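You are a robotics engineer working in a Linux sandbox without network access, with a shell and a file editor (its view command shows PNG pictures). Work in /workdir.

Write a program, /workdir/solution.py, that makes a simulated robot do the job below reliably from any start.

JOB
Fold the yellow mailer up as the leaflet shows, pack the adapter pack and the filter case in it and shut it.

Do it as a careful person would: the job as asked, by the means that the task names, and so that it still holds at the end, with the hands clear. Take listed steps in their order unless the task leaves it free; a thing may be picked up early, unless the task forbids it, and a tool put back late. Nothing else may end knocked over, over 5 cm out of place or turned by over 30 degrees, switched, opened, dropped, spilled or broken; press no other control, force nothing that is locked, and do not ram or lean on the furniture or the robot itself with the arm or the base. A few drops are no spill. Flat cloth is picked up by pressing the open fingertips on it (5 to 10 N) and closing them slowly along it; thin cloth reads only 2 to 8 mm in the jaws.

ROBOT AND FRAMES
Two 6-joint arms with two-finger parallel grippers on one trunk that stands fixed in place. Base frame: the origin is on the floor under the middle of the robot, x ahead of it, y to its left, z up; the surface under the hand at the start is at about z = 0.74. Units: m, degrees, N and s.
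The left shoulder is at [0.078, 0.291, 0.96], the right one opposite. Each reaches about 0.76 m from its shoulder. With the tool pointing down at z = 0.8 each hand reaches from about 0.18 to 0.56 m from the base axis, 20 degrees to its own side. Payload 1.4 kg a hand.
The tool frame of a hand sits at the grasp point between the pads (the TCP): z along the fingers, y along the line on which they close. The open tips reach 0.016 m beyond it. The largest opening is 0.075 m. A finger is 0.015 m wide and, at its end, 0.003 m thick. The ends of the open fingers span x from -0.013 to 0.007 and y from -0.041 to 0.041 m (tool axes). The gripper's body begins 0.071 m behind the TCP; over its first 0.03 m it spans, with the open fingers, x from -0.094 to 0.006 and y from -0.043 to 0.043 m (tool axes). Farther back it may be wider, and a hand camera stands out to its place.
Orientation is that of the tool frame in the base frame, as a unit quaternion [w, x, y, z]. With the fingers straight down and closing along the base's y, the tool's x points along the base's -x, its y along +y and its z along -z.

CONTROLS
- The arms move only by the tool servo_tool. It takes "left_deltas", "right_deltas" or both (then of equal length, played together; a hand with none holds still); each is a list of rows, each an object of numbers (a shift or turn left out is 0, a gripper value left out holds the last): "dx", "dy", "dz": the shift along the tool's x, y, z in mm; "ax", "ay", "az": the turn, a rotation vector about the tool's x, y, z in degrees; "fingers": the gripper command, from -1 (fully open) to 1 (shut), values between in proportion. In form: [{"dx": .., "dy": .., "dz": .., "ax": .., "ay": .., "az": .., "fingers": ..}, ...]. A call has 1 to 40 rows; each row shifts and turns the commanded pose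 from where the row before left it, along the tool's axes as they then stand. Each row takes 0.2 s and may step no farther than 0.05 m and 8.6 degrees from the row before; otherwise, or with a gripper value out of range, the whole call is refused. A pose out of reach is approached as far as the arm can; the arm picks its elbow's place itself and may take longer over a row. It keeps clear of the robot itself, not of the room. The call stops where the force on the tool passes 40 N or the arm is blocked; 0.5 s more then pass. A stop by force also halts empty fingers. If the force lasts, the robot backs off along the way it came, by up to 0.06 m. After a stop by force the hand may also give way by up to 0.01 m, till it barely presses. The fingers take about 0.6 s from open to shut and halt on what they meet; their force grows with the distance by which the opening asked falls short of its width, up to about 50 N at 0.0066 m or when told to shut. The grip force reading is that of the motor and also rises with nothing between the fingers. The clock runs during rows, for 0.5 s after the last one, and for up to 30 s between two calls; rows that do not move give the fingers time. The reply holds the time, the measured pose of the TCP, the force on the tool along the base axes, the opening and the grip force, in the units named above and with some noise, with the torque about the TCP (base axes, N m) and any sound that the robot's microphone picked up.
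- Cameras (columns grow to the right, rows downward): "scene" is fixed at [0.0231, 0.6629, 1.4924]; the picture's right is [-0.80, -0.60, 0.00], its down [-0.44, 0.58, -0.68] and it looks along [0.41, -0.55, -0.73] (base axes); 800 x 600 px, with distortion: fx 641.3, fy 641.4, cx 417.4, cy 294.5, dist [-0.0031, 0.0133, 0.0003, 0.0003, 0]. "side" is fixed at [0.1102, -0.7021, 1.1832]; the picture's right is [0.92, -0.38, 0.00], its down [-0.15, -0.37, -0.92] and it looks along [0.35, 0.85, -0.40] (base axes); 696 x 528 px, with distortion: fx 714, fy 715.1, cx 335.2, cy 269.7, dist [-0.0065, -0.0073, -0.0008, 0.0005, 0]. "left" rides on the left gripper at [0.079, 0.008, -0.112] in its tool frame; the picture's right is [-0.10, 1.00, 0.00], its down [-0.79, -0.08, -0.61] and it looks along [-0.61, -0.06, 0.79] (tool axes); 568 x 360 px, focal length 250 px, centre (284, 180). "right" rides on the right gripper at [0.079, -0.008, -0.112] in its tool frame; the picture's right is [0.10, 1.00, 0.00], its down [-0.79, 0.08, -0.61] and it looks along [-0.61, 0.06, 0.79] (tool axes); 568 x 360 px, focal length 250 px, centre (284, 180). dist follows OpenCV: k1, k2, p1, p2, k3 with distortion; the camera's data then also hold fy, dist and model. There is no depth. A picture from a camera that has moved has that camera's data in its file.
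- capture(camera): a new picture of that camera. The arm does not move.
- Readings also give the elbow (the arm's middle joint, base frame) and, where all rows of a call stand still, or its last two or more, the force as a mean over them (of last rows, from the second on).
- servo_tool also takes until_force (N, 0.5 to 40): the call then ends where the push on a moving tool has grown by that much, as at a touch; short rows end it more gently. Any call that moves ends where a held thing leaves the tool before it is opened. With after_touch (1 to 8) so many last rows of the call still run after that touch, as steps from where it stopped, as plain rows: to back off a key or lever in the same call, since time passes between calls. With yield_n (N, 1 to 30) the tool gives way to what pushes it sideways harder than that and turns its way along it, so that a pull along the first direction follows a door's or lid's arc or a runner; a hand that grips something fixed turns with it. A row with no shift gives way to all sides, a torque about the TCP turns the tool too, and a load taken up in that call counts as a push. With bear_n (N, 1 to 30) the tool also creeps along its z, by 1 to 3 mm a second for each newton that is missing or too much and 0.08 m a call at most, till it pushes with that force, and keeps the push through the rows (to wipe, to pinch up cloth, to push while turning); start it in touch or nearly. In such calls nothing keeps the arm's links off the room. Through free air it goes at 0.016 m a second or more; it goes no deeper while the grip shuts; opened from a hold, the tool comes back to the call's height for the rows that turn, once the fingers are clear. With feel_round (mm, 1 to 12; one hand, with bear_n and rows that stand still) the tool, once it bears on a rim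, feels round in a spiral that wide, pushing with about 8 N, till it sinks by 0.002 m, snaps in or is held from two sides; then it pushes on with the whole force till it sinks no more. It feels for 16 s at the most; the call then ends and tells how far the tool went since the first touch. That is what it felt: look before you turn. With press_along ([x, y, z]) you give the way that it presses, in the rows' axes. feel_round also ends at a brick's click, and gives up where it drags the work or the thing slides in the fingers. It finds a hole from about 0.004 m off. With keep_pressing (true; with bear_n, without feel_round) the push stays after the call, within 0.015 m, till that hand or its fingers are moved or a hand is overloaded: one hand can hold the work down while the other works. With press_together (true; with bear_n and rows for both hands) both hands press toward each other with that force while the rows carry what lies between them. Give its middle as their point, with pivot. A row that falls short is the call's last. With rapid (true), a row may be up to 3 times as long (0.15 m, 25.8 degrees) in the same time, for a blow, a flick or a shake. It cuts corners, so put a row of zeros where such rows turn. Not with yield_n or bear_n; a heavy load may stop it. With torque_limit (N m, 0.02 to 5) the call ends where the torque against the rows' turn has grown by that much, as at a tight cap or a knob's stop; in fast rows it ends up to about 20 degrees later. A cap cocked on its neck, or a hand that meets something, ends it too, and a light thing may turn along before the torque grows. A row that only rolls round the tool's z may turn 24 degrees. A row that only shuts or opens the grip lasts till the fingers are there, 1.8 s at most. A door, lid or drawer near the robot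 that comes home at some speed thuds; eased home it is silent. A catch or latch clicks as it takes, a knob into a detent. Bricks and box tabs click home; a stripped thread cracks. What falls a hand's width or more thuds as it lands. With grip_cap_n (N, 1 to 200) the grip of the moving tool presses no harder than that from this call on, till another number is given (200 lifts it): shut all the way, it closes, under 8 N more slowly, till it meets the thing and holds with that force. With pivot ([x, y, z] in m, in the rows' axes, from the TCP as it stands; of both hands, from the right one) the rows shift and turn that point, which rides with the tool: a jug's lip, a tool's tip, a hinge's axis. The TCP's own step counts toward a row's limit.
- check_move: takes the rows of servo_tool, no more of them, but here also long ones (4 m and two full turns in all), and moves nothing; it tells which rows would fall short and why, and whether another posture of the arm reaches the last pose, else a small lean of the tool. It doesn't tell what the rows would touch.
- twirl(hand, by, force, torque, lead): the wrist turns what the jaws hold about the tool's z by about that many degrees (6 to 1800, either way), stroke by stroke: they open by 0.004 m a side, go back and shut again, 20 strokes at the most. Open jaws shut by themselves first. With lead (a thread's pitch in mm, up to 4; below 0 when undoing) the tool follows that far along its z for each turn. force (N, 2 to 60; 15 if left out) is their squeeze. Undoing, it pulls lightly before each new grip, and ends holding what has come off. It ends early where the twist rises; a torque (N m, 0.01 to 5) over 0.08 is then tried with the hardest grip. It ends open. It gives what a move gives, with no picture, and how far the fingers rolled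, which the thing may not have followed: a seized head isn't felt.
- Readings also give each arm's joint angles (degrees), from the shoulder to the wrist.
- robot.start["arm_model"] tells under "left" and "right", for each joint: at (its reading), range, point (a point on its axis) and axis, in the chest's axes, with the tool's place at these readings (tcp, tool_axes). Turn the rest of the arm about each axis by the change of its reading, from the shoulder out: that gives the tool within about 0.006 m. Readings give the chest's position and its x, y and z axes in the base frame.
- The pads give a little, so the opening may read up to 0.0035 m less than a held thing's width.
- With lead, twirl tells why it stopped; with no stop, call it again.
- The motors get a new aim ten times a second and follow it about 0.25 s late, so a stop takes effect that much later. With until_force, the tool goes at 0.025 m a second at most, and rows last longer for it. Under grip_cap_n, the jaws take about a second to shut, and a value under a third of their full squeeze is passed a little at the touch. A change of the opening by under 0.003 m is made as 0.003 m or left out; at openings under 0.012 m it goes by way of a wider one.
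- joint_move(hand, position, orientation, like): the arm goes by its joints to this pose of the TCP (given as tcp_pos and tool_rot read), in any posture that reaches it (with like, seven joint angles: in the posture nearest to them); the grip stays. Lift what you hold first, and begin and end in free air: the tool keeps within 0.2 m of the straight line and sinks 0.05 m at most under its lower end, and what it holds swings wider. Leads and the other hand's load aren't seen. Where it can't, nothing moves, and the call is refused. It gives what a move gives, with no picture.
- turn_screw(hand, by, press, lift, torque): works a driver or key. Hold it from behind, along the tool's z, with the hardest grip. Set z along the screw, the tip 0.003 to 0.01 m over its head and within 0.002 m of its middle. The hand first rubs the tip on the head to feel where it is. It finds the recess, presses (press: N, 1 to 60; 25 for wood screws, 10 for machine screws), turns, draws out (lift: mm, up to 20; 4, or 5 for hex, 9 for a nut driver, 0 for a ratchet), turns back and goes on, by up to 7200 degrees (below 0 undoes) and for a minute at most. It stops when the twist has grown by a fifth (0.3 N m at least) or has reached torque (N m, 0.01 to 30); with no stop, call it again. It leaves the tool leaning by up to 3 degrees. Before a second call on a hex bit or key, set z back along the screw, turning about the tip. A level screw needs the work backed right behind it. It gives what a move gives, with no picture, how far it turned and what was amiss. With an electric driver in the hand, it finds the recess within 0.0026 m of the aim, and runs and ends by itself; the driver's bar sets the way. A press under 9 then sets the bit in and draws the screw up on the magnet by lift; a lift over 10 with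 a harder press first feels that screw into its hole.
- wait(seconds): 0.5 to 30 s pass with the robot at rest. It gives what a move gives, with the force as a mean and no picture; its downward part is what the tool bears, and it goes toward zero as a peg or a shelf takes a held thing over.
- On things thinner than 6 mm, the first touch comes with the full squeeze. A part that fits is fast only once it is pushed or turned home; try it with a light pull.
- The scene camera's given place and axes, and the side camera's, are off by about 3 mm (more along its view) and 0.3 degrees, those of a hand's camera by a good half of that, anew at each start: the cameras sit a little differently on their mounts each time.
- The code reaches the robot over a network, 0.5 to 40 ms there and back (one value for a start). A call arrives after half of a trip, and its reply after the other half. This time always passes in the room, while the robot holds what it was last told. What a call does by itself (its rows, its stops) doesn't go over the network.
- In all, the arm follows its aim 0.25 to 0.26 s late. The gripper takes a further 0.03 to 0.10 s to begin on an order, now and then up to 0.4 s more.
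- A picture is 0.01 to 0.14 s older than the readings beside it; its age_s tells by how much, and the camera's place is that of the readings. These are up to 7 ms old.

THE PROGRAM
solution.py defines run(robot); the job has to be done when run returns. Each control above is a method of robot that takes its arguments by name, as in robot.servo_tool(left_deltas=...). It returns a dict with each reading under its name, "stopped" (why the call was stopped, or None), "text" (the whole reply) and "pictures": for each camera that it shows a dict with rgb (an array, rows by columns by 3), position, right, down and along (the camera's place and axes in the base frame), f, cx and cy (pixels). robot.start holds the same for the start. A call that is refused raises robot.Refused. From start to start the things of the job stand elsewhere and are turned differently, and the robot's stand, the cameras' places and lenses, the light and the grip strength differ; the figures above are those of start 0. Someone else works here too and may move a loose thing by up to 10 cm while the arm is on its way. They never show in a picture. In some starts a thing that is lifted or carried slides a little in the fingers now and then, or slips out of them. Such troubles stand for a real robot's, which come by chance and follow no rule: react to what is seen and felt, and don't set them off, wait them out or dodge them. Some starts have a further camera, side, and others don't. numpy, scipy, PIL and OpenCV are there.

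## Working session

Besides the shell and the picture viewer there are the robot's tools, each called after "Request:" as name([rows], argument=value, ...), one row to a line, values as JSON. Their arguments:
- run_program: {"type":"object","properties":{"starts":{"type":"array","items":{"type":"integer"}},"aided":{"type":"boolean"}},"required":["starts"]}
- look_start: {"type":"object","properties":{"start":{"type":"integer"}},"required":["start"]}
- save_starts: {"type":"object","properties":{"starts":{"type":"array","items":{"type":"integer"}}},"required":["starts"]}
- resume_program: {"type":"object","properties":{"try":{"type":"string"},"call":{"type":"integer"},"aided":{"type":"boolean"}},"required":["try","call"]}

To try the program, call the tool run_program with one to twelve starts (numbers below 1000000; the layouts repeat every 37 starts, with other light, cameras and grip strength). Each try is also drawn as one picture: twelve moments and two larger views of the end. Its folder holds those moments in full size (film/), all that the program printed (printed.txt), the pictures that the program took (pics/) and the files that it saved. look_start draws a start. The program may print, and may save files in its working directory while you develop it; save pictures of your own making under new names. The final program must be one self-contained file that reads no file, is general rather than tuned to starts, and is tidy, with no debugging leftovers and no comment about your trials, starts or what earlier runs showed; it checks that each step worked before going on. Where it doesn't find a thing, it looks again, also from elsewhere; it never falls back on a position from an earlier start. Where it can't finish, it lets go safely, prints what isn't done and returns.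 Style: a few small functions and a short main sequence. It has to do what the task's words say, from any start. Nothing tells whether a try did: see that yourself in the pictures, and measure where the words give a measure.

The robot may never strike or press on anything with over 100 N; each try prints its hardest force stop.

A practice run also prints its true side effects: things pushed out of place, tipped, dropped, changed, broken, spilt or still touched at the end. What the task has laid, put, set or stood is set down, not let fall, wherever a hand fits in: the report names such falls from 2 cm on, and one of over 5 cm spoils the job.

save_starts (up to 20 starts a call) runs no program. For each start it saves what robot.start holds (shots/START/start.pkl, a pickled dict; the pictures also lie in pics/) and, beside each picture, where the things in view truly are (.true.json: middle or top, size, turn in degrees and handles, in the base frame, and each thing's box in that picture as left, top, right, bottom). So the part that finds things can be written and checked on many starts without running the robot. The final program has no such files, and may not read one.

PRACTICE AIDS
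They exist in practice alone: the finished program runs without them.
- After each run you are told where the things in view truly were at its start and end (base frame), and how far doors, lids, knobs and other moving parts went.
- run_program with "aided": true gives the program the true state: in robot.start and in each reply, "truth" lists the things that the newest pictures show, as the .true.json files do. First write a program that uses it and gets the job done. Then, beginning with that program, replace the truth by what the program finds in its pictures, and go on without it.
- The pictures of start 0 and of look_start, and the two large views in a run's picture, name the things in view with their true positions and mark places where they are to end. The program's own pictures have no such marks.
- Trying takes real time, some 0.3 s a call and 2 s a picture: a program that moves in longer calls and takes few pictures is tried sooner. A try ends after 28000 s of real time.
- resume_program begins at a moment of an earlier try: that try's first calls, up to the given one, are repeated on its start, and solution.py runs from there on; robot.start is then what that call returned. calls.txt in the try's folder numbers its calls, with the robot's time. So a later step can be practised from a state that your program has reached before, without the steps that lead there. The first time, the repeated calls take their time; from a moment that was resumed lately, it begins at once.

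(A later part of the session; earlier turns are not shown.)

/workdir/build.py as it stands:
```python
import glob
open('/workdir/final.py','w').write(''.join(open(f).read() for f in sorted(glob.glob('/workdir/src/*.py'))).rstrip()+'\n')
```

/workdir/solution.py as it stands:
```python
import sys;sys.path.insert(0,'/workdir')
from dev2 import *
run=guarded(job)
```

```bash
cd /workdir && cat src/f_fold.py src/g_pack.py
```

```text
# ---------------------------------------------------------------- walls and ears
# A crease springs back by some 60 degrees, so each is bent well past square and held there a while.

ON_SIDE_FLAP = at(0, 185, CARD, -85, 42, 0, 70, 0, 25)
EARS = [f'{side} {end} ear' for side in ('left', 'right') for end in ('front', 'back')]


def beyond(angle, angles):
    return [a for a in angles if a > angle] or angles[-1:]


def lift_off(cell, hand, stop):
    cell.move({hand: [above(stop, 0), above(stop, 100)]})


def catch_front_wall(cell):
    """Pin the floor with one finger, hook the front wall's edge with the other and roll the hand."""
    hand, stop = cell.left, at(-46, 25, CARD, -90, 0, 2.5, OPEN, 1, 4)
    park(cell, cell.right)
    press(cell, hand, stop, 45)
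    cell.move({hand: [changed(stop, gap=65)] * 4 + [changed(stop, gap=65, push=16, roll=0)] * 2}, grip_cap_n=5)
    cell.move({hand: [changed(stop, gap=60, roll=-a, push=18) for a in range(0, 27, 2)]}, grip_cap_n=10, may_slip=True)
    cell.move({hand: [changed(stop, roll=-26, push=18)] * 2 + [changed(above(stop, 28), x=-47, roll=-26),
                                                              changed(above(stop, 48), x=-60, roll=20)]}, may_slip=True)
    cell.fold['front wall'] = 8


def fold_front_wall(cell):
    """One hand holds the floor down, a finger of the other goes under the raised wall and takes it over."""
    def under_wall(angle, force=3):
        x, z = (-56.5, CARD / 2) + 61 * way(180 - angle) - depth * way(180 - max(angle, 70))
        fx, fz = force * way(90 - angle) - 5 * max(way(angle)[0], 0) * way(180 - angle)
        return at(x, 25, z, -90, 0, 20, 60, -1, -fz, fx)

    rest, hold = cell.fold['front wall'], at(25, 50, CARD, 0, 10, -40, 0, 0, 22)
    depth = min(10, 61 * way(rest)[1] - 2)
    start = above(under_wall(rest), 0)
    cell.move({cell.right: [above(hold, 100)], cell.left: [changed(start, x=-130, z=start[2] + 48)]})
    press(cell, cell.right, hold)
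    sweep = [under_wall(a) for a in [rest, rest + 5] + beyond(rest + 10, list(range(30, 136, 15)))]
    cell.move({cell.left: [changed(start, x=-130, z=start[2] + 18), changed(start, x=-125), start] + sweep
               + [under_wall(144, 10)]}, speed=80)
    cell.wait(15)
    cell.move({cell.left: [under_wall(a) for a in (120, 100, 80)] + [changed(start, x=-75, z=90)]})
    lift_off(cell, cell.right, hold)
    cell.fold['front wall'] = 85


def under_lid(angle, force=1.2):
    """A finger of the open hand under the lid's edge, as lid and back wall rise together."""
    turns = np.interp(angle, [30, 90], [15, 0]), np.interp(angle, [60, 148], [14, 5]), np.interp(angle, [30, 90], [-59, -50])
    x, z = (56.5, CARD / 2) + 190 * way(angle) + (2 + 8 * way(angle)[1]) * way(angle - 90)
    fx, fz = force * way(angle + 90)
    return changed(behind(at(x, 72.7, z, *turns, OPEN, 1), -30), push=-fz, fx=fx)


def behind_back_wall(angle, force, radius=55):
    x, z = (56.5, CARD / 2) + radius * way(angle) + 5 * way(angle - 90)
    fx, fz = force * way(angle + 90)
    return at(x, 55, z, 0, 5, -50, OPEN, 1, -fz, fx)


def raise_back_wall(cell):
    """One hand tips the blank up by its front wall, so that the other gets under the lid and raises it."""
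    left, right = cell.hands
    astride, under, hold = on_front_wall(40, 5, 52), under_lid(8, 0), at(-20, 78, CARD, -105, 40, 10, 0, 0, 20)

    def held(tilt, height):
        return above(on_front_wall(0, tilt, 52), height)

    cell.move({right: [changed(above(astride, 70), y=90), above(astride, 40), astride],
               left: [at(130, 200, 120, 10, 20, -50, OPEN, 1), changed(under, y=92, z=30)]})
    cell.move({right: [held(5, 0)] * 4 + [held(45, 50)]}, grip_cap_n=25)
    cell.move({left: [changed(under, y=90), under]}, speed=80)
    cell.move({right: [held(10, 15), held(5, 0), astride, astride, above(astride, 50)]}, may_slip=True)
    cell.move({right: [changed(hold, x=-45, y=120, z=85, push=0)]})
    press(cell, right, hold, 60)
    cell.move({left: [under_lid(a) for a in (10, 20, 35, 50, 65, 80, 95, 104)]}, speed=160)
    cell.wait(4)
    cell.move({left: [under_lid(a) for a in (90, 75, 60, 45, 35)]})
    cell.move({right: [above(hold, 0), above(hold, 10), above(ON_SIDE_FLAP, 15)]})
    cell.fold['back wall'] = 45


def fold_back_wall(cell):
    left, right = cell.hands
    if cell.fold['back wall'] < 25:
        raise_back_wall(cell)
    else:
        under = under_lid(cell.fold['back wall'] - 15, 0)
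        cell.move({left: [at(40, 200, 150, 0, 10, -50, OPEN, 1), changed(under, y=170), under], right: [above(ON_SIDE_FLAP, 60)]})
    press(cell, right, ON_SIDE_FLAP, 10)
    cell.move({left: [under_lid(a) for a in beyond(cell.fold['back wall'] - 1, [45, 60, 75, 90, 105, 120, 130])]
               + [behind_back_wall(126, 2, 100), behind_back_wall(126, 3)]}, speed=160)
    cell.move({left: [behind_back_wall(*a) for a in ((135, 5), (145, 11), (154, 13))]}, speed=80)
    cell.wait(15)
    cell.move({left: [behind_back_wall(*a) for a in ((145, 8), (130, 3), (110, 1), (90, 0))]}, speed=160)
    cell.move({left: [at(95, 70, 56, 0, 0, -50, OPEN, 1), at(95, 160, 56, 0, 0, -50, 30, 1),
                      at(70, 175, 60, 0, 10, -50, 0, 1), at(0, 175, 90, 0, 20, -50, 0, 1)]})
    lift_off(cell, right, ON_SIDE_FLAP)
    cell.fold.update({'back wall': 92, 'left back ear': -25, 'right back ear': -25})


def behind_flap(crease, angle, force=0, back=0):
    """The shut fingers behind an upright flap that swings inwards about the crease at (x, y, z)."""
    end = np.sign(crease[0])
    out, inward = way(90 + end * angle), way(90 + end * (angle + 90))
    if end > 0:
        yaw, pitch, clear = np.interp(angle, [0, 90, 142], [5, 15, 35]), np.interp(angle, [90, 142], [5, 0]), 5
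    else:
        yaw, pitch = np.interp(angle, [0, 45, 110], [-22, -15, 15]), np.interp(angle, [110, 142], [18, 10])
        clear = np.interp(angle, [0, 90], [12, 4])
    x, y = crease[:2] + (43 if crease[2] < 60 else 40) * out - (clear + back) * inward
    return at(x, y, crease[2], yaw, pitch, -58, 0, 0, 0, *(force * inward))


def fold_ear(cell, hand, name):
    crease, rest = (57 if 'back' in name else -57, 85, 13), cell.fold[name]
    start = behind_flap(crease, rest, back=18)
    cell.move({hand: [changed(start, x=0 if 'back' in name else -50, y=170, z=70), changed(start, y=160, z=40)]})
    angles = [rest] + beyond(rest, [10, 35, 60, 90, 115, 140])
    cell.move({hand: [changed(start, y=150), start] + [behind_flap(crease, a, 2.2) for a in angles]}, speed=80)
    cell.wait(10)
    cell.move({hand: [behind_flap(crease, 115, 0.5), behind_flap(crease, 90), behind_flap(crease, 70),
                      changed(behind_flap(crease, 70), x=crease[0] / 3, y=140, z=50)]}, speed=120)
    cell.fold[name] = 85


def right_back_wall(cell, hand):
    """Nudge the back wall upright from behind."""
    clear = at(90, 65, 48, 0, 0, -55)
    cell.move({hand: [changed(clear, x=20, y=165), changed(clear, y=165), clear]})
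    cell.move({hand: [changed(clear, x=70)] + [changed(clear, x=59, fx=-1)] * 3}, speed=60)
    cell.move({hand: [clear, changed(clear, y=165), at(0, 175, 90, 0, 20, -50)]})


def fold_ears(cell, hand):
    press(cell, cell.other(hand), ON_SIDE_FLAP, 60)
    for name in (f'{hand.name} back ear', f'{hand.name} front ear'):
        if cell.fold[name] < 72:
            fold_ear(cell, hand, name)
    if hand is cell.left:
        right_back_wall(cell, hand)
    lift_off(cell, cell.other(hand), ON_SIDE_FLAP)


# ---------------------------------------------------------------- the double side walls

def under_side(angle, force=1):
    y, z = (88.2, CARD / 2) + 100 * way(angle) + 3 * way(angle - 90)
    fy, fz = force * way(angle + 90)
    return at(np.interp(angle, [10, 90], [0, -12]), y, z, 0, np.interp(angle, [10, 90], [25, 38]), -50, 0, -1, -fz, 0, fy)


def astride_side(inner, outer, push=0, fy=0, x=-12, pitch=38):
    """The two fingertips at these places (y, z), inside and outside a side wall."""
    dy, dz = np.subtract(outer, inner) / (1, way(pitch)[0])
    return at(x, *inner, 0, pitch, np.degrees(np.arctan2(dz, dy)), np.hypot(dy, dz), -1, push, 0, fy)


def on_side(z, gap=0, push=0, y=90):
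    """The hand over a side wall, with its outer finger at y."""
    return at(0, y, z, 0, 35, 0, gap, 1, push)


def tip_up_by_front(cell, hand):
    """The other hand lifts the mailer by its front wall; this one gets under its side flap."""
    holder, astride, down = cell.other(hand), on_front_wall(40, 7), on_front_wall(0)
    cell.move({holder: [changed(above(astride, 70), y=90), above(astride, 40), astride], hand: BESIDE_FLAP})
    before = cell.tip(holder)
    cell.move({holder: [on_front_wall(0, 7)] * 4 + [above(on_front_wall(0, 32), 60)]}, grip_cap_n=200)
    cell.move({hand: UNDER_FLAP}, speed=120)
    cell.move({holder: [above(on_front_wall(0, 10), 15), down, down], hand: [under_side(10, 0)]}, speed=100)
    cell.move({holder: [changed(down, push=14, fy=-2)] * 2}, speed=50)
    dx, dy = ((cell.tip(holder) - down - before + astride) * holder.mirror)[:2]
    cell.mailer.frame = cell.mailer.frame @ pose((dx, dy, 0))


def tip_up_by_side(cell, hand):
    """The other hand tips the mailer by its finished side wall; this one gets under its side flap."""
    def held(tilt, z):
        return carried(on_side(z, y=86), about((0, 90, 0), X, -tilt))

    holder = cell.other(hand)
    cell.move({holder: OFF_SIDE[::-1], hand: BESIDE_FLAP})
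    cell.move({holder: [held(0, 17)] * 4}, grip_cap_n=200)
    cell.move({holder: [held(15, 17)] * 2}, speed=100)
    cell.move({hand: UNDER_FLAP}, speed=120)
    cell.move({holder: [held(-3, 15)] * 3, hand: [under_side(10, 0)]}, speed=100)
    cell.move({holder: [changed(held(-3, 15), push=16)] * 2}, speed=50)


BESIDE_FLAP = [at(-20, 200, 110, 0, 25, -50, 0, -1), changed(under_side(10, 0), y=238, z=40)]
UNDER_FLAP = [changed(under_side(10, 0), y=230, z=30), changed(under_side(10, 0), z=30)]
OFF_SIDE = [on_side(17, 26, y=98), changed(on_side(105, 26, y=98), x=-25)]
OFF_FRONT = [on_front_wall(40), above(on_front_wall(40), 45), changed(above(on_front_wall(40), 70), y=90)]


def roll_side(cell, hand):
    """Raise the side flap, roll it over the ears, squeeze it and press its tabs home. True once they click."""
    clicks = cell.clicks
    cell.move({hand: [under_side(a) for a in (20, 35, 50, 65, 80, 92)]}, speed=120)
    for stops in ([((86, 103), (130, 52)), ((74, 98), (108, 48), 0, -2), ((64, 84), (90, 46), 0, -3)],
                  [((69, 70), (90, 45), 3, -3), ((69, 61), (90, 42), 5, -3)],
                  [((63, 48), (90, 39), 3, -2, -8), ((62, 38), (90, 38), 2, -1, -4, 36)]):
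        cell.move({hand: [astride_side(*stop) for stop in stops]}, speed=60, may_slip=True)
    cell.move({hand: [on_side(17, 30)]}, speed=50, may_slip=True)
    for squeeze, push in ((6, 14), (10, 20), (16, 26)):
        cell.move({hand: [on_side(19)] * 4}, speed=50, may_slip=True, grip_cap_n=200)
        cell.mailer.frame = cell.mailer.frame @ pose((0, hand.s * (cell.tip(hand, 1)[1] - 90), 0))
        cell.move({hand: [on_side(19)] * 3 + [on_side(15, push=push)] * 3}, speed=50, may_slip=True, grip_cap_n=squeeze)
        if cell.clicks > clicks:
            return True
        cell.move({hand: [on_side(19, 14)] * 2}, speed=50, may_slip=True)
    return False


def fold_side(cell, hand):
    holder = cell.other(hand)
    by_side = holder.name in cell.locked
    (tip_up_by_side if by_side else tip_up_by_front)(cell, hand)
    if roll_side(cell, hand):
        cell.locked.add(hand.name)
    for one, stops in ((hand, OFF_SIDE + [changed(OFF_SIDE[1], y=160)]), (holder, OFF_SIDE if by_side else OFF_FRONT)):
        cell.move({one: stops[:1] * 3}, may_slip=True)
        cell.move({one: stops}, may_slip=True)
    cell.fold.update({name: angle for name, angle in BOX.items() if hand.name in name or name in WALLS})


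# ---------------------------------------------------------------- the goods

# name: length, width and height, and the place across the mailer where it goes
GOODS = {'adapter pack': ((72, 52, 18), 35), 'filter case': ((56, 56, 17), -35)}
GOODS_VIEWS = [at(430, 330, 240, -90, 0, 0, OPEN), at(430, 170, 240, -90, 0, 0, OPEN), at(340, 250, 240, -20, 0, 0, OPEN),
               at(380, 60, 260, -90, 0, 0, OPEN)]
GRASP = at(3, 0, 9, 0, 33, 0, OPEN)


def see_good(picture, name, places):
    """The place where the red pack or the blue case fits the picture best, or None."""
    r, g, b = cv2.split(picture.rgb)
    mask = np.uint8(r > 2.2 * g + 10 if name == 'adapter pack' else (b > 1.5 * r + 5) & (b > 1.25 * g))
    mask = cv2.morphologyEx(cv2.morphologyEx(mask, cv2.MORPH_OPEN, np.ones((2, 2))), cv2.MORPH_CLOSE, np.ones((9, 9)))
    for contour in cv2.findContours(mask, cv2.RETR_EXTERNAL, cv2.CHAIN_APPROX_SIMPLE)[0]:
        cv2.fillConvexPoly(mask, cv2.convexHull(contour), 1)
    votes = picture.votes(mask > 0)
    length, width, height = GOODS[name][0]
    corners = grid((-length / 2, length / 2), (-width / 2, width / 2), (3.5, 3.5 + height))

    def outline(place):
        return cv2.convexHull(np.float32(picture.pixels(apply(on_table(*place), corners))))[:, 0]

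    place = climb(lambda v: covered(votes, [outline(v)]), places, [12, 12, 24], 5)
    return place if covered(votes, [outline(place)]) > 0.5 * cv2.contourArea(outline(place)) / 4 > 20 else None


def see_packed(cell, name):
    """Look into the mailer: the place of this good if it is there, or None."""
    cell.move({cell.right: [at(-10, 160, 110, 0, 25, 0, OPEN)] + [at(-20, -GOODS[name][1], 130, 0, 15, 0, OPEN)] * 3})
    places = [place_of(cell.mailer.frame @ pose((x, y, 0))) for x, y in grid((-20, 0, 20), range(-50, 51, 25))]
    place = see_good(cell.look(cell.right), name, places)
    cell.move({cell.right: [at(-20, 160, 130, 0, 15, 0, OPEN)]})
    return place


def find_good(cell, name):
    for view in GOODS_VIEWS:
        cell.move({cell.right: [view] * 3}, frame=WORLD)
        place = see_good(cell.look(cell.right), name, grid(range(200, 700, 30), range(-480, 100, 30), [0]))
        if place is not None:
            return place
    place = see_packed(cell, name)
    if place is None:
        raise Failed(f'the {name} is not to be found')
    return place


def awkwardness(hand, frame, stop):
    """How far the tool must lean to reach this stop, plus how far its camera comes too near the robot."""
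    T = frame @ tool_pose(stop * hand.mirror)
    reached = forward(hand.s, within_reach(hand.s, T, TIP))
    nearest = apply(reached, grid([-20, 100], (-30, 30), (-71, -135)))[:, 0].min()
    return np.linalg.norm(rotvec(T[:3, :3].T @ reached[:3, :3])) + max(172 - nearest, 0)


def best_grasp(cell, name, place, stop):
    """Of the good's frames that look alike, the one from which this stop is easiest; and how awkward it is."""
    frames = [on_table(*place[:2], place[2] + a) for a in range(0, 360, 180 if name == 'adapter pack' else 90)]
    frame = min(frames, key=lambda f: awkwardness(cell.right, f, stop) + 0.02 * abs(wrap(place_of(f)[2] - 25)))
    return frame, awkwardness(cell.right, frame, stop)


def pick(cell, name):
    """Find a good and grip it. Gives its frame and the stop, which is upright where the hand has no room to lean."""
    hand, place = cell.right, find_good(cell, name)
    for _ in range(4):
        stop = GRASP if best_grasp(cell, name, place, GRASP)[1] < 12 else changed(GRASP, x=0, pitch=-8)
        frame = best_grasp(cell, name, place, stop)[0]
        cell.move({hand: [above(stop, 110)] + [above(stop, 70)] * 3}, frame=frame)
        seen = see_good(cell.look(hand), name, place + grid(range(-100, 101, 25), range(-100, 101, 25), [0]))
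        still = seen is not None and np.linalg.norm((seen - place)[:2]) < 15 and abs(wrap(seen[2] - place[2], 90)) < 12
        place = find_good(cell, name) if seen is None else seen
        if still:
            frame = on_table(*place[:2], place_of(frame)[2] + wrap(place[2] - place_of(frame)[2], 90))
            cell.move({hand: [above(stop, 35), stop, stop]}, speed=100, frame=frame)
            cell.move({hand: [changed(stop, gap=0)] * 5}, frame=frame, grip_cap_n=25)
            return frame, changed(stop, gap=0)
    raise Failed(f'the {name} does not keep its place')


def check_grip(cell, name):
    if abs(cell.gap(cell.right) - GOODS[name][0][1]) > 6:
        raise Failed(f'the {name} is not in the fingers')


def turn_good(cell, frame, stop):
    """Set the good down again where it was, turned so that the leaning hand can take it."""
    turned = on_table(*frame[:2, 3], 80)
    cell.move({cell.right: [above(stop, 4)]}, speed=60, frame=frame)
    cell.move({cell.right: [above(stop, 4), stop, stop]}, speed=60, frame=turned)
    cell.move({cell.right: [changed(stop, gap=OPEN)] * 3 + [changed(above(stop, 110), gap=OPEN)]}, frame=turned, may_slip=True)


def pack(cell, name):
    hand, ((_, width, _), y) = cell.right, GOODS[name]
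    frame, stop = pick(cell, name)
    check_grip(cell, name)
    if stop[4] < GRASP[4]:
        turn_good(cell, frame, stop)
        frame, stop = pick(cell, name)
        check_grip(cell, name)
    down = carried(changed(GRASP, x=2, y=-y, z=13, gap=0), about((2, -y, 13), X, -y / 3))
    inside = abs(apply(inv(cell.mailer.frame), frame[:3, 3])[:2]).max() < 90
    cell.move({hand: [above(stop, 80 if inside else 30)]}, frame=frame)
    beside = [] if inside else [changed(GRASP, y=160, z=40, gap=0), changed(GRASP, y=150, z=85, gap=0)]
    cell.move({hand: beside + [above(down, 72), above(down, 45)]})
    check_grip(cell, name)
    cell.move({hand: [down, down]}, speed=80)
    loose = changed(down, gap=width + 9)
    cell.move({hand: [loose] * 3}, may_slip=True)
    cell.move({hand: [loose, changed(loose, x=-10, z=95)]}, may_slip=True)
    place = see_packed(cell, name)
    if place is not None and (abs(apply(inv(cell.mailer.frame), (*place[:2], TABLE))[:2] - (4, y)) < (18, 14)).all():
        cell.packed.add(name)
```

```bash
cd /workdir && cat src/h_lid.py src/i_main.py dev2.py dry2.py env.py
```

```text
# ---------------------------------------------------------------- the lid

WINGS = ['left lid wing', 'right lid wing']
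LID = ['lid', 'tuck flap'] + WINGS


def on_panel(name, stop, lid, tuck=0):
    """A stop given for the upright lid and tuck flap, taken along with the named panel as they bend."""
    upright = {**Mailer(WORLD).fold, **BOX}
    i = NAMES.index(name)
    return carried(stop, panel_poses({**upright, 'lid': lid, 'tuck flap': tuck})[i] @ inv(panel_poses(upright)[i]))


def on_tuck(tuck, lid, pitch, y, gap=0, push=0):
    return changed(on_panel('tuck flap', at(56.5, y, 197.4, -90, pitch, 0, gap), lid, tuck), push=push)


def fold_tuck(cell):
    """Grip the tuck flap from the side and bend it over, pressing the light box down."""
    hand, rest, lid = cell.right, cell.fold['tuck flap'], cell.fold['lid']
    astride = on_tuck(rest, lid, 80, 48, 40)
    cell.move({hand: [changed(astride, x=0, y=160), changed(astride, y=130), astride]})
    cell.move({hand: [on_tuck(rest, lid, 80, 48)] * 4}, grip_cap_n=200)
    cell.move({hand: [on_tuck(rest, lid, 80, 48, push=6)] * 2}, speed=50)
    cell.move({hand: [on_tuck(a, -a / 8, 85, 48, push=7) for a in beyond(rest, [30, 60, 90, 122])]}, speed=80)
    cell.wait(8)
    astride = on_tuck(72, -5, 82, 48, 30)
    cell.move({hand: [on_tuck(a, -10, 85, 48, push=7) for a in (100, 80)] + [changed(astride, gap=0), astride, astride]},
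              speed=90, may_slip=True)
    cell.move({hand: [changed(astride, y=130)]}, may_slip=True)
    cell.fold.update({'tuck flap': 67, 'lid': 0})


def fold_wing(cell, hand):
    """The other hand holds the lid by its tuck flap while this one pushes its wing over."""
    def on_wing(angle, force=0, back=0):
        return on_panel('lid', behind_flap((56.5, 77.3, 128), angle, force, back), -10)

    holder, name = cell.other(hand), f'{hand.name} lid wing'
    rest, tuck, lid = cell.fold[name], cell.fold['tuck flap'] + 3, cell.fold['lid']
    astride, start = on_tuck(tuck, lid, 25, 10, 50), on_wing(rest, back=15)
    cell.move({holder: [behind(astride, 45), astride], hand: [changed(start, x=0, y=180), changed(start, y=170)]})
    cell.move({holder: [changed(astride, gap=0)] * 4}, grip_cap_n=200)
    cell.move({holder: [changed(astride, gap=0, push=7)] * 2 + [on_tuck(tuck + 5, -10, 25, 10, push=7)] * 2}, speed=50)
    cell.move({hand: [start]})
    cell.move({hand: [on_wing(a, 0.8 + a / 70) for a in [rest] + beyond(rest, [20, 45, 70, 90, 115, 140, 154])]}, speed=80)
    cell.wait(10)
    cell.move({hand: [on_wing(115, 1), on_wing(90), on_wing(70), changed(on_wing(70), y=150)]}, speed=120)
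    astride = on_tuck(tuck, 0, 25, 10, 50)
    cell.move({holder: [changed(astride, gap=0), astride, astride]}, may_slip=True)
    cell.move({holder: [behind(astride, 45)]}, may_slip=True)
    cell.fold.update({name: 90, 'lid': 0})


def spanning(near, far, finger, force):
    """The left hand across the lid, with its fingertips at these places (x, z)."""
    dx, dz = np.subtract(far, near) / (1, way(15)[0])
    x, z = far if finger > 0 else near
    return at(x, -45, z, -90, 15, np.degrees(np.arctan2(dz, dx)), np.hypot(dx, dz), finger, -force[1], force[0])


def tucking(lid, tuck, on_flap=0, on_lid=0):
    """One finger bends the tuck flap in while the other bears on the lid."""
    angle, slope = 90 + lid + tuck, np.interp(lid, [0, 20, 60], [3, 20, 35])
    out = 30 * way(angle) + CARD / 2 * way(angle - 90)
    near = (56.5, 62.4) + 110 * way(90 + lid) + out
    far = near + way(slope) * (CARD / 2 - out @ way(lid)) / way(slope - lid)[0]
    return spanning(near, far, -1, on_flap * way(angle + 90) - on_lid * way(lid))


def pressing_lid(lid, near, force):
    return spanning(near, (56.5, 62.4) + 80 * way(90 + lid) + CARD / 2 * way(lid), 1, -force * way(lid))


def shut_lid(cell):
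    """One hand backs the box; the other brings the lid down with the tuck flap bent in, and presses it home."""
    left, right = cell.hands
    lid, tuck, backing = max(cell.fold['lid'], 0), cell.fold['tuck flap'], at(65, 60, 46, -4, 0, -55)
    aside = changed(backing, yaw=4, x=76, y=140, z=70)
    over = changed(tucking(lid, tuck), gap=48)
    cell.move({right: [changed(aside, x=0, y=170, z=100), aside, changed(backing, yaw=2, x=74, y=110)],
               left: [at(-20, 150, 220, -40, 15, 0, 48, -1), changed(over, y=40, z=215), changed(over, z=200)]})
    cell.move({right: [changed(backing, yaw=0, x=72), backing, backing]}, speed=60)
    cell.move({left: [changed(tucking(lid, a, 3), gap=48) for a in beyond(tuck, [90, 110])]}, speed=60)
    cell.move({left: [tucking(lid, 113, 3, 0.5)] * 2}, speed=60, may_slip=True)
    for angles in ((15, 30), (45,), (60,), (71,)):
        if angles[-1] > lid:
            cell.move({left: [tucking(a, 113, 3, 0.5 + a / 40) for a in angles if a > lid]}, speed=60, may_slip=True)
    for stop in ((77, (-53, 71), 3), (83, (-65, 71), 4), (90, (-78, 66), 5), (90, (-78, 66), 9)):
        cell.move({left: [pressing_lid(*stop)] * 2}, speed=60, may_slip=True)
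    cell.wait(10)
    stop = pressing_lid(90, (-78, 66), 0)
    cell.move({left: [stop, above(stop, 80)], right: [changed(backing, yaw=2, x=74), aside]}, may_slip=True)
    cell.fold.update({'lid': 90, 'tuck flap': 90})


# ---------------------------------------------------------------- the job

def achieve(cell, what, done, act, *args, loose=(), tries=3):
    """Act, look, and act again until it is done."""
    for _ in range(tries):
        if done():
            return
        before = dict(cell.fold)
        try:
            act(cell, *args)
        except Failed as trouble:
            print(f'{what}: {trouble}')
            back_off(cell)
        survey(cell, loose, before)
    if not done():
        raise Failed(f'could not {what}')


def make_room(cell):
    achieve(cell, 'slide the mailer within reach', lambda: in_place(cell), move_box)


def lay_out(cell):
    find_blank(cell)
    cell.table = Table(calibrate(cell), cell.mailer)
    achieve(cell, 'slide the blank within reach', lambda: in_place(cell), move_blank, tries=10)
    calibrate(cell)


def raise_walls(cell):
    achieve(cell, 'lift the front wall', lambda: cell.fold['front wall'] > 6, catch_front_wall, loose=['front wall'], tries=4)
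    achieve(cell, 'fold the front wall', lambda: cell.fold['front wall'] > 78, fold_front_wall, loose=['front wall'] + EARS[::2])
    achieve(cell, 'fold the back wall', lambda: cell.fold['back wall'] > 82, fold_back_wall, loose=WALLS + EARS)


def fold_all_ears(cell):
    make_room(cell)
    for hand in (cell.right, cell.left):
        achieve(cell, f'fold the {hand.name} ears', lambda: all(cell.fold[ear] >= 72 for ear in EARS if hand.name in ear),
                fold_ears, hand, loose=WALLS + EARS)


def lock_sides(cell):
    for hand in cell.hands:
        make_room(cell)
        achieve(cell, f'lock the {hand.name} side', lambda: hand.name in cell.locked, fold_side, hand,
                loose=[f'{hand.name} outer wall'])


def pack_goods(cell):
    for name in GOODS:
        make_room(cell)
        achieve(cell, f'pack the {name}', lambda: name in cell.packed, pack, name, tries=4)


def fold_lid_flaps(cell):
    achieve(cell, 'fold the tuck flap', lambda: cell.fold['tuck flap'] > 50, fold_tuck, loose=LID)
    for hand, wing in zip(cell.hands, WINGS):
        achieve(cell, f'fold the {wing}', lambda: cell.fold[wing] > 85, fold_wing, hand, loose=LID)


def shut(cell):
    achieve(cell, 'shut the lid', lambda: cell.fold['lid'] > 84, shut_lid, loose=LID)


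STEPS = [lay_out, raise_walls, fold_all_ears, lock_sides, pack_goods, fold_lid_flaps, shut]


def run(robot):
    cell = Cell(robot)
    for i, step in enumerate(STEPS):
        try:
            step(cell)
        except (Failed, robot.Refused) as trouble:
            back_off(cell)
            print(f'Stopped: {trouble}. Not done:', ', '.join(s.__name__.replace('_', ' ') for s in STEPS[i:]))
            return
    print('The mailer is folded, packed and shut.')
"""development harness round final.py: truth, marks, resume"""
import os,sys,pickle,copy,time,traceback
import numpy as np
import final
from final import *
np.set_printoptions(precision=1,suppress=True,linewidth=220)
SHORT={n:''.join(w[0] for w in n.split()) for n in NAMES[1:]};SHORT['lid']='lid'
LONG={v:k for k,v in SHORT.items()}
class Spy:
    def __init__(s,robot):
        s.robot=robot;s.start=robot.start;s.Refused=robot.Refused;s.truth={};s.n=0;s.cell=None;s.now={};s.part=0;s.last=robot.start;s.log=open('log.txt','w');s.note(robot.start);s.t0=time.time()
    def note(s,r):
        for t in r.get('truth',[]): s.truth[t['name'].replace('yellow mailer ','')]=t
    def key(s):
        r=s.last;return np.r_[np.r_[r['left_tcp_pos'],r['right_tcp_pos'],r['left_gripper_width']/3,r['right_gripper_width']/3]*1000,r['left_joint angles'],r['right_joint angles']]
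    def mark(s,name):
        s.say(f'MARK {name} call {s.n} t={s.last["clock"]} real={time.time()-s.t0:.0f}')
        if os.environ.get('DRY'): return
        d={k:v for k,v in s.cell.__dict__.items() if k not in('robot','reply')}
        pickle.dump((s.key(),name,s.n,s.truth,d),open(f'/workdir/marks/{os.getpid()}_{time.time():.3f}.pkl','wb'))
    def restore(s):
        if s.start['clock']==0: return None
        best=3;got=None
        for f in sorted(os.listdir('/workdir/marks'),key=lambda f:f.split('_')[1]):
            e=pickle.load(open('/workdir/marks/'+f,'rb'));d=np.abs(e[0]-s.key()).sum()
            if d<best+.5: best=min(best,d);got=e
        assert got,'no mark here'
        s.n=got[2];s.truth={**got[3],**s.truth};s.cell.__dict__.update(got[4]);print('resumed at',got[1],s.n);return got[1]
    def say(s,*a,out=False):
        print(*a,file=s.log,flush=True)
        if out: print(*a)
    def place(s):
        m=s.truth.get('yellow mailer')
        return np.array([m['centre'][0]*1000,m['centre'][1]*1000,wrap(m['yaw']+90)]) if m else np.zeros(3)
    def state(s):
        if 'yellow mailer' not in s.truth: return ''
        m=s.truth['yellow mailer'];now={SHORT[n]:round(s.truth[n]['now']) for n in NAMES[1:] if n in s.truth}
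        now.update(M=(*s.place().round().astype(int).tolist(),round(m['centre'][2]*1000)-741,m.get('tilt')))
        for n in('adapter pack','filter case','goods tray'):
            if n in s.truth: t=s.truth[n];now[n[:3]]=(*[round(v*1000) for v in t['centre']],round(t['yaw']),t.get('tilt'))
        old=s.now;s.now=now
        return ' '.join(f'{k}={v}'.replace(' ','') for k,v in now.items() if old.get(k,0)!=v)
    def __getattr__(s,k):
        def call(**kw):
            r=getattr(s.robot,k)(**kw);s.n+=1;s.note(r)
            if 'left_tcp_pos' in r: s.last=r
            f=next(f for f in traceback.extract_stack()[::-1][1:] if f.name not in('move','look','wait','press','<listcomp>','<dictcomp>'))
            t='';c=s.cell
            if k=='servo_tool':
                c.reply=r
                for h in(c.left,c.right):
                    if h.name+'_deltas' in kw:
                        p=c.tip(h);o=(stop_of(inv(c.mailer.frame)@h.true(h.told),0,0)*h.mirror)[:3]
                        t+=f" {h.name[0].upper()}{p[:3].round().astype(int).tolist()}{(p[:3]-o).round().astype(int).tolist()}w{p[6]:.0f}F{np.round(r[h.name+'_wrist_force']).astype(int).tolist()}".replace(', ',',')
            s.say(s.n,f'{f.name}:{f.lineno}'+t,k if k!='servo_tool' else '',s.state(),r.get('heard') or '')
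            if r.get('stopped'): s.say('  !STOP',s.n,f.name,r['stopped'][:100],out=True)
            if k=='capture' and not os.environ.get('DRY'):
                pickle.dump(dict(pic=r['pictures'][kw['camera']],reply={a:b for a,b in s.last.items() if a not in('pictures','arm_model')},truth=dict(s.truth),cam=kw['camera'],where=f.name,
                    errors={h.name:h.errors for h in(c.left,c.right)},frame=c.mailer.frame,fold=dict(c.mailer.fold)),open(f'pic{s.n:03d}.pkl','wb'))
            return r
        return call
def watch(spy,name,after):
    f=getattr(final,name)
    def g(*a,**k):
        r=f(*a,**k);after(r,*a,**k);return r
    setattr(final,name,g)
def begin(robot):
    spy=Spy(robot);cell=Cell(spy);spy.cell=cell
    def located(r,P,guesses,loose):
        m,share=r;T=spy.truth
        spy.say(f'  seen {share:.2f} {outline_share(P,m):.2f}',place_of(m.frame),place_of(m.frame)-spy.place() if T else '',' '.join(f"{SHORT[n]}={m.fold[n]:.0f}"+(f"/{T[n]['now']:.0f}" if n in T else '') for n in loose))
    watch(spy,'locate',located)
    watch(spy,'solve_errors',lambda r,S,f:spy.say(f'  solved {r[0]:.1f}',[len(v) for v in S.values()],place_of(r[1]),spy.place(),out=True))
    watch_steps(spy,cell)
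    return spy,cell,spy.restore()
def guarded(f):
    def run(robot):
        try: f(*begin(robot))
        except Exception as e: print('ENDED',repr(e)[:150],[f'{t.name}:{t.lineno}' for t in traceback.extract_tb(e.__traceback__)][1:])
    return run
def job(spy,cell,res,stop=None):
    """the job, with a mark after each part"""
    for k,f in enumerate(final.STEPS):
        if res and k<res[0]: continue
        spy.part=k;f(cell);spy.mark((k+1,f.__name__))
        if f.__name__==stop: break
def watch_steps(spy,cell):
    f=final.achieve
    def achieve(cell,what,done,act,*a,**k):
        n=[0];fresh=not done()
        def counted(*b): n[0]+=1;spy.say('ACT',what,n[0]);act(*b)
        try: f(cell,what,done,counted,*a,**k)
        finally:
            if n[0]>1: spy.say(f'{what} x{n[0]}',out=True)
        if fresh and spy.part>0: spy.mark((spy.part,what))
    final.achieve=achieve
"""kinematic dry run of solution.py with the looking stubbed out"""
import os,sys;os.environ['DRY']='1';os.makedirs('/tmp/dry',exist_ok=True);sys.path.insert(0,'/workdir')
import numpy as np,lab,lib0,env,final,traceback
from final import *
os.chdir('/tmp/dry')
class Dry(lab.Dry):
    cell=None
    def servo_tool(s,**kw):
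        rows={h:kw[h+'_deltas'] for h in s.H if h+'_deltas' in kw};w=[];cg={}
        f=next(f for f in traceback.extract_stack()[::-1][1:] if f.name not in('move','call','press','lift_off'))
        for i in range(len(next(iter(rows.values())))):
            for h in rows:
                d=rows[h][i];v=np.array([d[k] for k in('dx','dy','dz','ax','ay','az')]);assert np.linalg.norm(v[:3])<50 and np.linalg.norm(v[3:])<8.6,v
                s.T[h]=s.T[h]@shift(v);s.g[h]=(1-d['fingers'])*37.5
            L,R=s.T['left'],s.T['right'];gl,gr=s.g['left'],s.g['right'];s.t+=.2
            w.append((lab.gripgap(L,R,gl,gr) if np.linalg.norm(L[:3,3]-R[:3,3])<300 else 99,lab.armgap(L,R,gl,gr),min(lab.shelf(h,s.T[h],s.g[h]) for h in rows),lab.margin(1,L),lab.margin(-1,R)))
            if f.name in os.environ.get('CARD','').split():
                m=CELL[0].mailer
                for h in rows:
                    for n,v in lab.cardgap(inv(m.frame)@s.T[h],s.g[h],m.fold).items():
                        if v<cg.get(h[0]+':'+n,(4,))[0]: cg[h[0]+':'+n]=(v,i)
        if cg: print('  card',f.name,f.lineno,' '.join(f'{n}={v:.0f}@{i}' for n,(v,i) in cg.items()),'/',i)
        k=np.argmin(w,0);w=np.min(w,0);s.t+=.5;s.worst=np.minimum(s.worst,w)
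        if (w<[8,8,6,3,3]).any(): print('!!',f.name,f.lineno,'grip,arm,shelf,limL,limR',w.round(),'rows',k,'/',i)
        r=s.reply();r['heard']='click'
        if f.name in('pick','pack','turn_good'): r['right_gripper_width']=max(r['right_gripper_width'],.0535)
        return r
CELL=[]
def stub(n):
    import importlib;importlib.reload(final)
    def find_blank(cell):
        CELL[:]=[cell];cell.move({h:[at(320,400,250,0,0,0,75)] for h in(cell.left,cell.right)},frame=WORLD);cell.mailer.frame=on_table(*env.start_pose(n))
    final.find_blank=find_blank
    final.fit=lambda P,m,*a:(m,1);final.match_outline=lambda P,m,*a:m;final.locate=lambda P,g,l:(g[0],1);final.outline_share=lambda *a:1
    final.solve_errors=lambda S,f:(0,f)
    if os.path.exists('/workdir/stubs.py'): exec(open('/workdir/stubs.py').read(),{**globals(),'n':n})
if __name__=='__main__':
    import runpy
    for n in map(int,sys.argv[1:] or [0]):
        stub(n);import dev2,importlib;importlib.reload(dev2);d=Dry(n);runpy.run_path('/workdir/solution.py')['run'](d);print('dry',n,d.n,'calls',round(d.t),'s',d.worst)
import numpy as np,lib0,cv2
from core import *
EDGE=[200,185,296,344,150,283,194,248,146,194,248,197,197,197,146,290,200,200,290,238,195,200,248,245,238,245,293,195,187,286,296,187,296,148,200,300,300]
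FOOT={0:(706,480,715,60),1:(700,330,708,-90),2:(770,297,824,-119),3:(866,300,925,-130),4:(664,220,680,-200),5:(811,310,850,-110),6:(722,445,715,20),7:(808,465,706,60),8:(606,358,712,-50),9:(728,370,693,-40),10:(808,410,776,-15),11:(744,220,715,-205),12:(718,245,722,-185),13:(728,385,696,-35),14:(626,170,730,-250),15:(779,125,808,-300),16:(680,235,792,-170),17:(664,430,738,20),18:(776,300,846,-115),19:(690,365,820,-25),
20:(690,258,677,-190),21:(728,160,632,-232),22:(766,226,744,-210),23:(792,290,741,-120),24:(792,510,741,73),25:(830,320,728,-110),26:(872,530,734,124),27:(715,200,712,-225),28:(763,275,677,-155),29:(818,390,840,-50),30:(843,300,808,-130),31:(706,400,706,-20),32:(779,258,824,-170),33:(730,400,606,-23),34:(709,204,738,-212),35:(840,310,773,-105),36:(746,287,872,-110)}
def tray(n):
    t=lib0.truth(n);a,b=t['adapter pack'],t['filter case'];c=(np.array(a['centre'])+b['centre'])*500
    return on_table(c[0],c[1],a['yaw'])
def tray_gap(n,P):
    q=np.abs(apply(inv(tray(n)),P)[:,:2])-(60,100);return (np.linalg.norm(np.maximum(q,0),axis=1)+np.minimum(q.max(1),0)).min()
def foot_gap(n,P):
    a,b=np.array(FOOT[n],float).reshape(2,2);u=(b-a)/np.linalg.norm(b-a);v=np.array([-u[1],u[0]]);L=np.linalg.norm(b-a)
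    d=P[:,:2]-(a+b)/2-v*100;q=np.abs(np.c_[d@u,d@v])-(L/2,100);return (np.linalg.norm(np.maximum(q,0),axis=1)+np.minimum(q.max(1),0)).min()
def start_pose(n):
    m=lib0.truth(n)['yellow mailer'];return m['centre'][0]*1000,m['centre'][1]*1000,m['yaw']+90
if __name__=='__main__':
  for n in range(37):
    o=[]
    for x in (340,395,430):
        o.append([next(y for y in range(0,400,5) if tray_gap(n,apply(on_table(x,y,psi),RIM))>10) for psi in (0,10,20)])
    xm=[next((x for x in range(500,250,-5) if foot_gap(n,apply(on_table(x,y,10),RIM))>10),0) for y in (130,180,230,280)]
    print(n,EDGE[n],'ymin',o,'xmax',xm)
```

```bash
cd /workdir && python build.py && cat stubs.py && time python dry2.py 1 2 2>&1 | tail -40
```

```text
def _table(self,P,m,n=n,env=env,np=np,TABLE=TABLE):
    cells=(np.dstack([*np.indices(self.SHAPE),np.zeros(self.SHAPE)])*5+(*self.CORNER,TABLE)).reshape(-1,3);self.edge=env.EDGE[n]
    T=env.tray(n);q=np.abs((cells-T[:3,3])@T[:3,:3])[:,:2]-(60,100);d1=np.linalg.norm(np.maximum(q,0),axis=1)
    a,b=np.array(env.FOOT[n],float).reshape(2,2);u=(b-a)/np.linalg.norm(b-a);v=np.array([-u[1],u[0]]);L=np.linalg.norm(b-a)
    d=cells[:,:2]-(a+b)/2-v*100;q=np.abs(np.c_[d@u,d@v])-(L/2,100);self.distance=np.minimum(d1,np.linalg.norm(np.maximum(q,0),axis=1)).reshape(self.SHAPE)
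final.Table.__init__=_table
_g={k:np.array([*np.array(lib0.truth(n)[k]['centre'][:2])*1000,lib0.truth(n)[k]['yaw']+90]) for k in GOODS}
def _see(p,name,places,_g=_g,CELL=CELL,final=final):
    if len(places)==15: return final.place_of(CELL[0].mailer.frame@final.pose((4,final.GOODS[name][1],0)))
    return _g[name]
final.see_good=_see
def _turn(cell,frame,stop,f=final.turn_good,_g=_g):
    print('   turn good',final.place_of(frame).round());f(cell,frame,stop);_g['adapter pack'][2]=80
final.turn_good=_turn
def _drag(cell,grips,places,f=final.drag,n=n,env=env):
    P=np.concatenate([np.linspace(a,b,8) for a,b in zip(places,places[1:])])
    print('   drag',len(grips),np.round(places[0]),np.round(places[-1]),'gap',round(min(min(env.tray_gap(n,apply(on_table(*p),RIM)),env.foot_gap(n,apply(on_table(*p),RIM))) for p in P)));f(cell,grips,places)
final.drag=_drag
def _box(cell,f=final.move_box): f(cell);print('   box to',place_of(cell.mailer.frame).round())
final.move_box=_box
  solved 0.0 [5, 5] [320. 228. -23.] [320. 228. -23.]
   drag 1 [320. 228. -23.] [360. 260. -23.] gap 19
   drag 2 [360. 260. -23.] [360. 260.  10.] gap 24
   drag 1 [360. 260.  10.] [392. 254.  10.] gap 18
slide the blank within reach x3
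  solved 0.0 [5, 5] [392. 254.  10.] [320. 228. -23.]
   box to [392. 140.  10.]
dry 1 269 calls 508 s [ 9.3 20.  22.   5.9  6. ]
  solved 0.0 [5, 5] [417.  47.  -4.] [417.  47.  -4.]
   drag 1 [417.  47.  -4.] [405. 110.  -4.] gap 46
   drag 2 [405. 110.  -4.] [405. 110.  10.] gap 99
   drag 1 [405. 110.  10.] [392. 140.  10.] gap 102
slide the blank within reach x3
  solved 0.0 [5, 5] [392. 140.  10.] [417.  47.  -4.]
dry 2 261 calls 493 s [11.2 11.2 24.3  6.   6. ]
real	0m21.999s
user	0m21.880s
sys	0m0.296s
```

```bash
cd /workdir && (python dry2.py 3 4 5 6 8 9 12 14 > /tmp/d1.txt 2>&1 &) ; cd /workdir && python dry2.py 24 25 29 31 33 35 22 15 > /tmp/d2.txt 2>&1; sleep 5; grep -v solved /tmp/d1.txt /tmp/d2.txt -h | grep -v "^slide"
```

```text
   drag 1 [515. 279.   0.] [435. 200.   0.] gap 38
   drag 2 [435. 200.   0.] [435. 200.  10.] gap 35
   box to [422. 140.  10.]
dry 3 262 calls 497 s [10.4 21.7 60.7  6.   6. ]
   drag 2 [317. 136. -61.] [317. 136.   9.] gap 46
!! drag 786 grip,arm,shelf,limL,limR [54. 70.  1. 17. 64.] rows [ 7  4 16 16 16] / 18
   drag 1 [317. 136.   9.] [362. 140.   9.] gap 19
   box to [392. 140.  10.]
dry 4 262 calls 499 s [11.2 11.2  1.3  6.   6. ]
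   drag 1 [488. 282.  10.] [392. 152.  10.] gap 17
dry 5 248 calls 479 s [11.1 12.5 23.9  6.   6. ]
   drag 1 [401. 219.   3.] [405. 275.   3.] gap 2
   drag 1 [405. 275.   3.] [390. 245.   3.] gap 24
   drag 2 [390. 245.   3.] [390. 245.  10.] gap 24
   box to [392. 140.  10.]
dry 6 269 calls 507 s [ 9.4 20.4 12.3  5.9  6. ]
   drag 1 [346.  73.   1.] [345. 110.   1.] gap 29
   drag 2 [345. 110.   1.] [345. 110.  10.] gap 28
   drag 1 [345. 110.  10.] [350. 140.  10.] gap 17
   box to [392. 140.  10.]
   turn good [ 252. -227.  -46.]
dry 8 278 calls 519 s [11.2 11.2 14.1  6.   6. ]
   drag 2 [389. 179.  -8.] [389. 179.  10.] gap 23
   box to [392. 140.  10.]
   turn good [ 305. -130.    3.]
dry 9 264 calls 501 s [11.  15.7 20.2  6.   6. ]
   drag 1 [411.  13.   7.] [392. 140.   7.] gap 23
   turn good [ 290. -295.  -17.]
dry 12 257 calls 495 s [10.9 11.2 26.8  6.   6. ]
   drag 1 [306.  61.  26.] [360. 215.  26.] gap 27
   drag 2 [360. 215.  26.] [360. 215.  10.] gap 18
   drag 1 [360. 215.  10.] [380. 224.  10.] gap 18
   box to [392. 140.  10.]
   turn good [ 251. -255.  -10.]
dry 14 278 calls 523 s [10.5  8.3 23.9  6.   6. ]
   drag 2 [452. 284.  -8.] [452. 284.  10.] gap 24
   drag 1 [452. 284.  10.] [392. 266.  10.] gap 16
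   box to [392. 140.  10.]
dry 24 262 calls 499 s [ 9.2 19.5 22.2  5.9  6. ]
   drag 2 [ 400.  303. -130.] [400. 303. -60.] gap 31
   drag 1 [400. 303. -60.] [405. 245. -60.] gap 20
   drag 2 [405. 245. -60.] [405. 245.  10.] gap 20
   drag 1 [405. 245.  10.] [392. 218.  10.] gap 19
   box to [392. 140.  10.]
dry 25 275 calls 516 s [10.  21.4 22.2  6.   6. ]
   drag 1 [458. 245.  72.] [435. 215.  72.] gap 101
   drag 2 [435. 215.  72.] [435. 215.  10.] gap 33
   drag 1 [435. 215.  10.] [392. 188.  10.] gap 19
   box to [392. 140.  10.]
dry 29 269 calls 509 s [10.7 17.8 22.8  6.   6. ]
   drag 2 [318. 261.  34.] [318. 261.  10.] gap 30
   drag 1 [318. 261.  10.] [392. 266.  10.] gap 17
   box to [392. 140.  10.]
dry 31 262 calls 500 s [ 9.2 19.5 22.2  5.9  6. ]
   drag 1 [301. 151.  71.] [330. 155.  71.] gap 97
   drag 2 [330. 155.  71.] [330. 155.  10.] gap 38
   drag 1 [330. 155.  10.] [350. 146.  10.] gap 16
   box to [392. 140.  10.]
dry 33 269 calls 512 s [11.2 11.1 14.1  6.   6. ]
   drag 1 [454.  49. -31.] [420. 110. -31.] gap 57
   drag 2 [420. 110. -31.] [420. 110.  10.] gap 96
   drag 1 [420. 110.  10.] [392. 140.  10.] gap 99
dry 35 261 calls 497 s [11.2 11.2 24.3  6.   6. ]
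   drag 1 [467.  64.  69.] [435. 110.  69.] gap 70
   drag 2 [435. 110.  69.] [435. 110.  10.] gap 38
   drag 1 [435. 110.  10.] [392. 140.  10.] gap 38
dry 22 261 calls 497 s [11.2 11.1 24.3  6.   6. ]
   drag 1 [417.  52. -56.] [405. 110. -56.] gap 106
   drag 2 [405. 110. -56.] [405. 110.  10.] gap 88
   drag 1 [405. 110.  10.] [392. 140.  10.] gap 88
dry 15 261 calls 498 s [11.2 11.2 24.3  6.   6. ]
```

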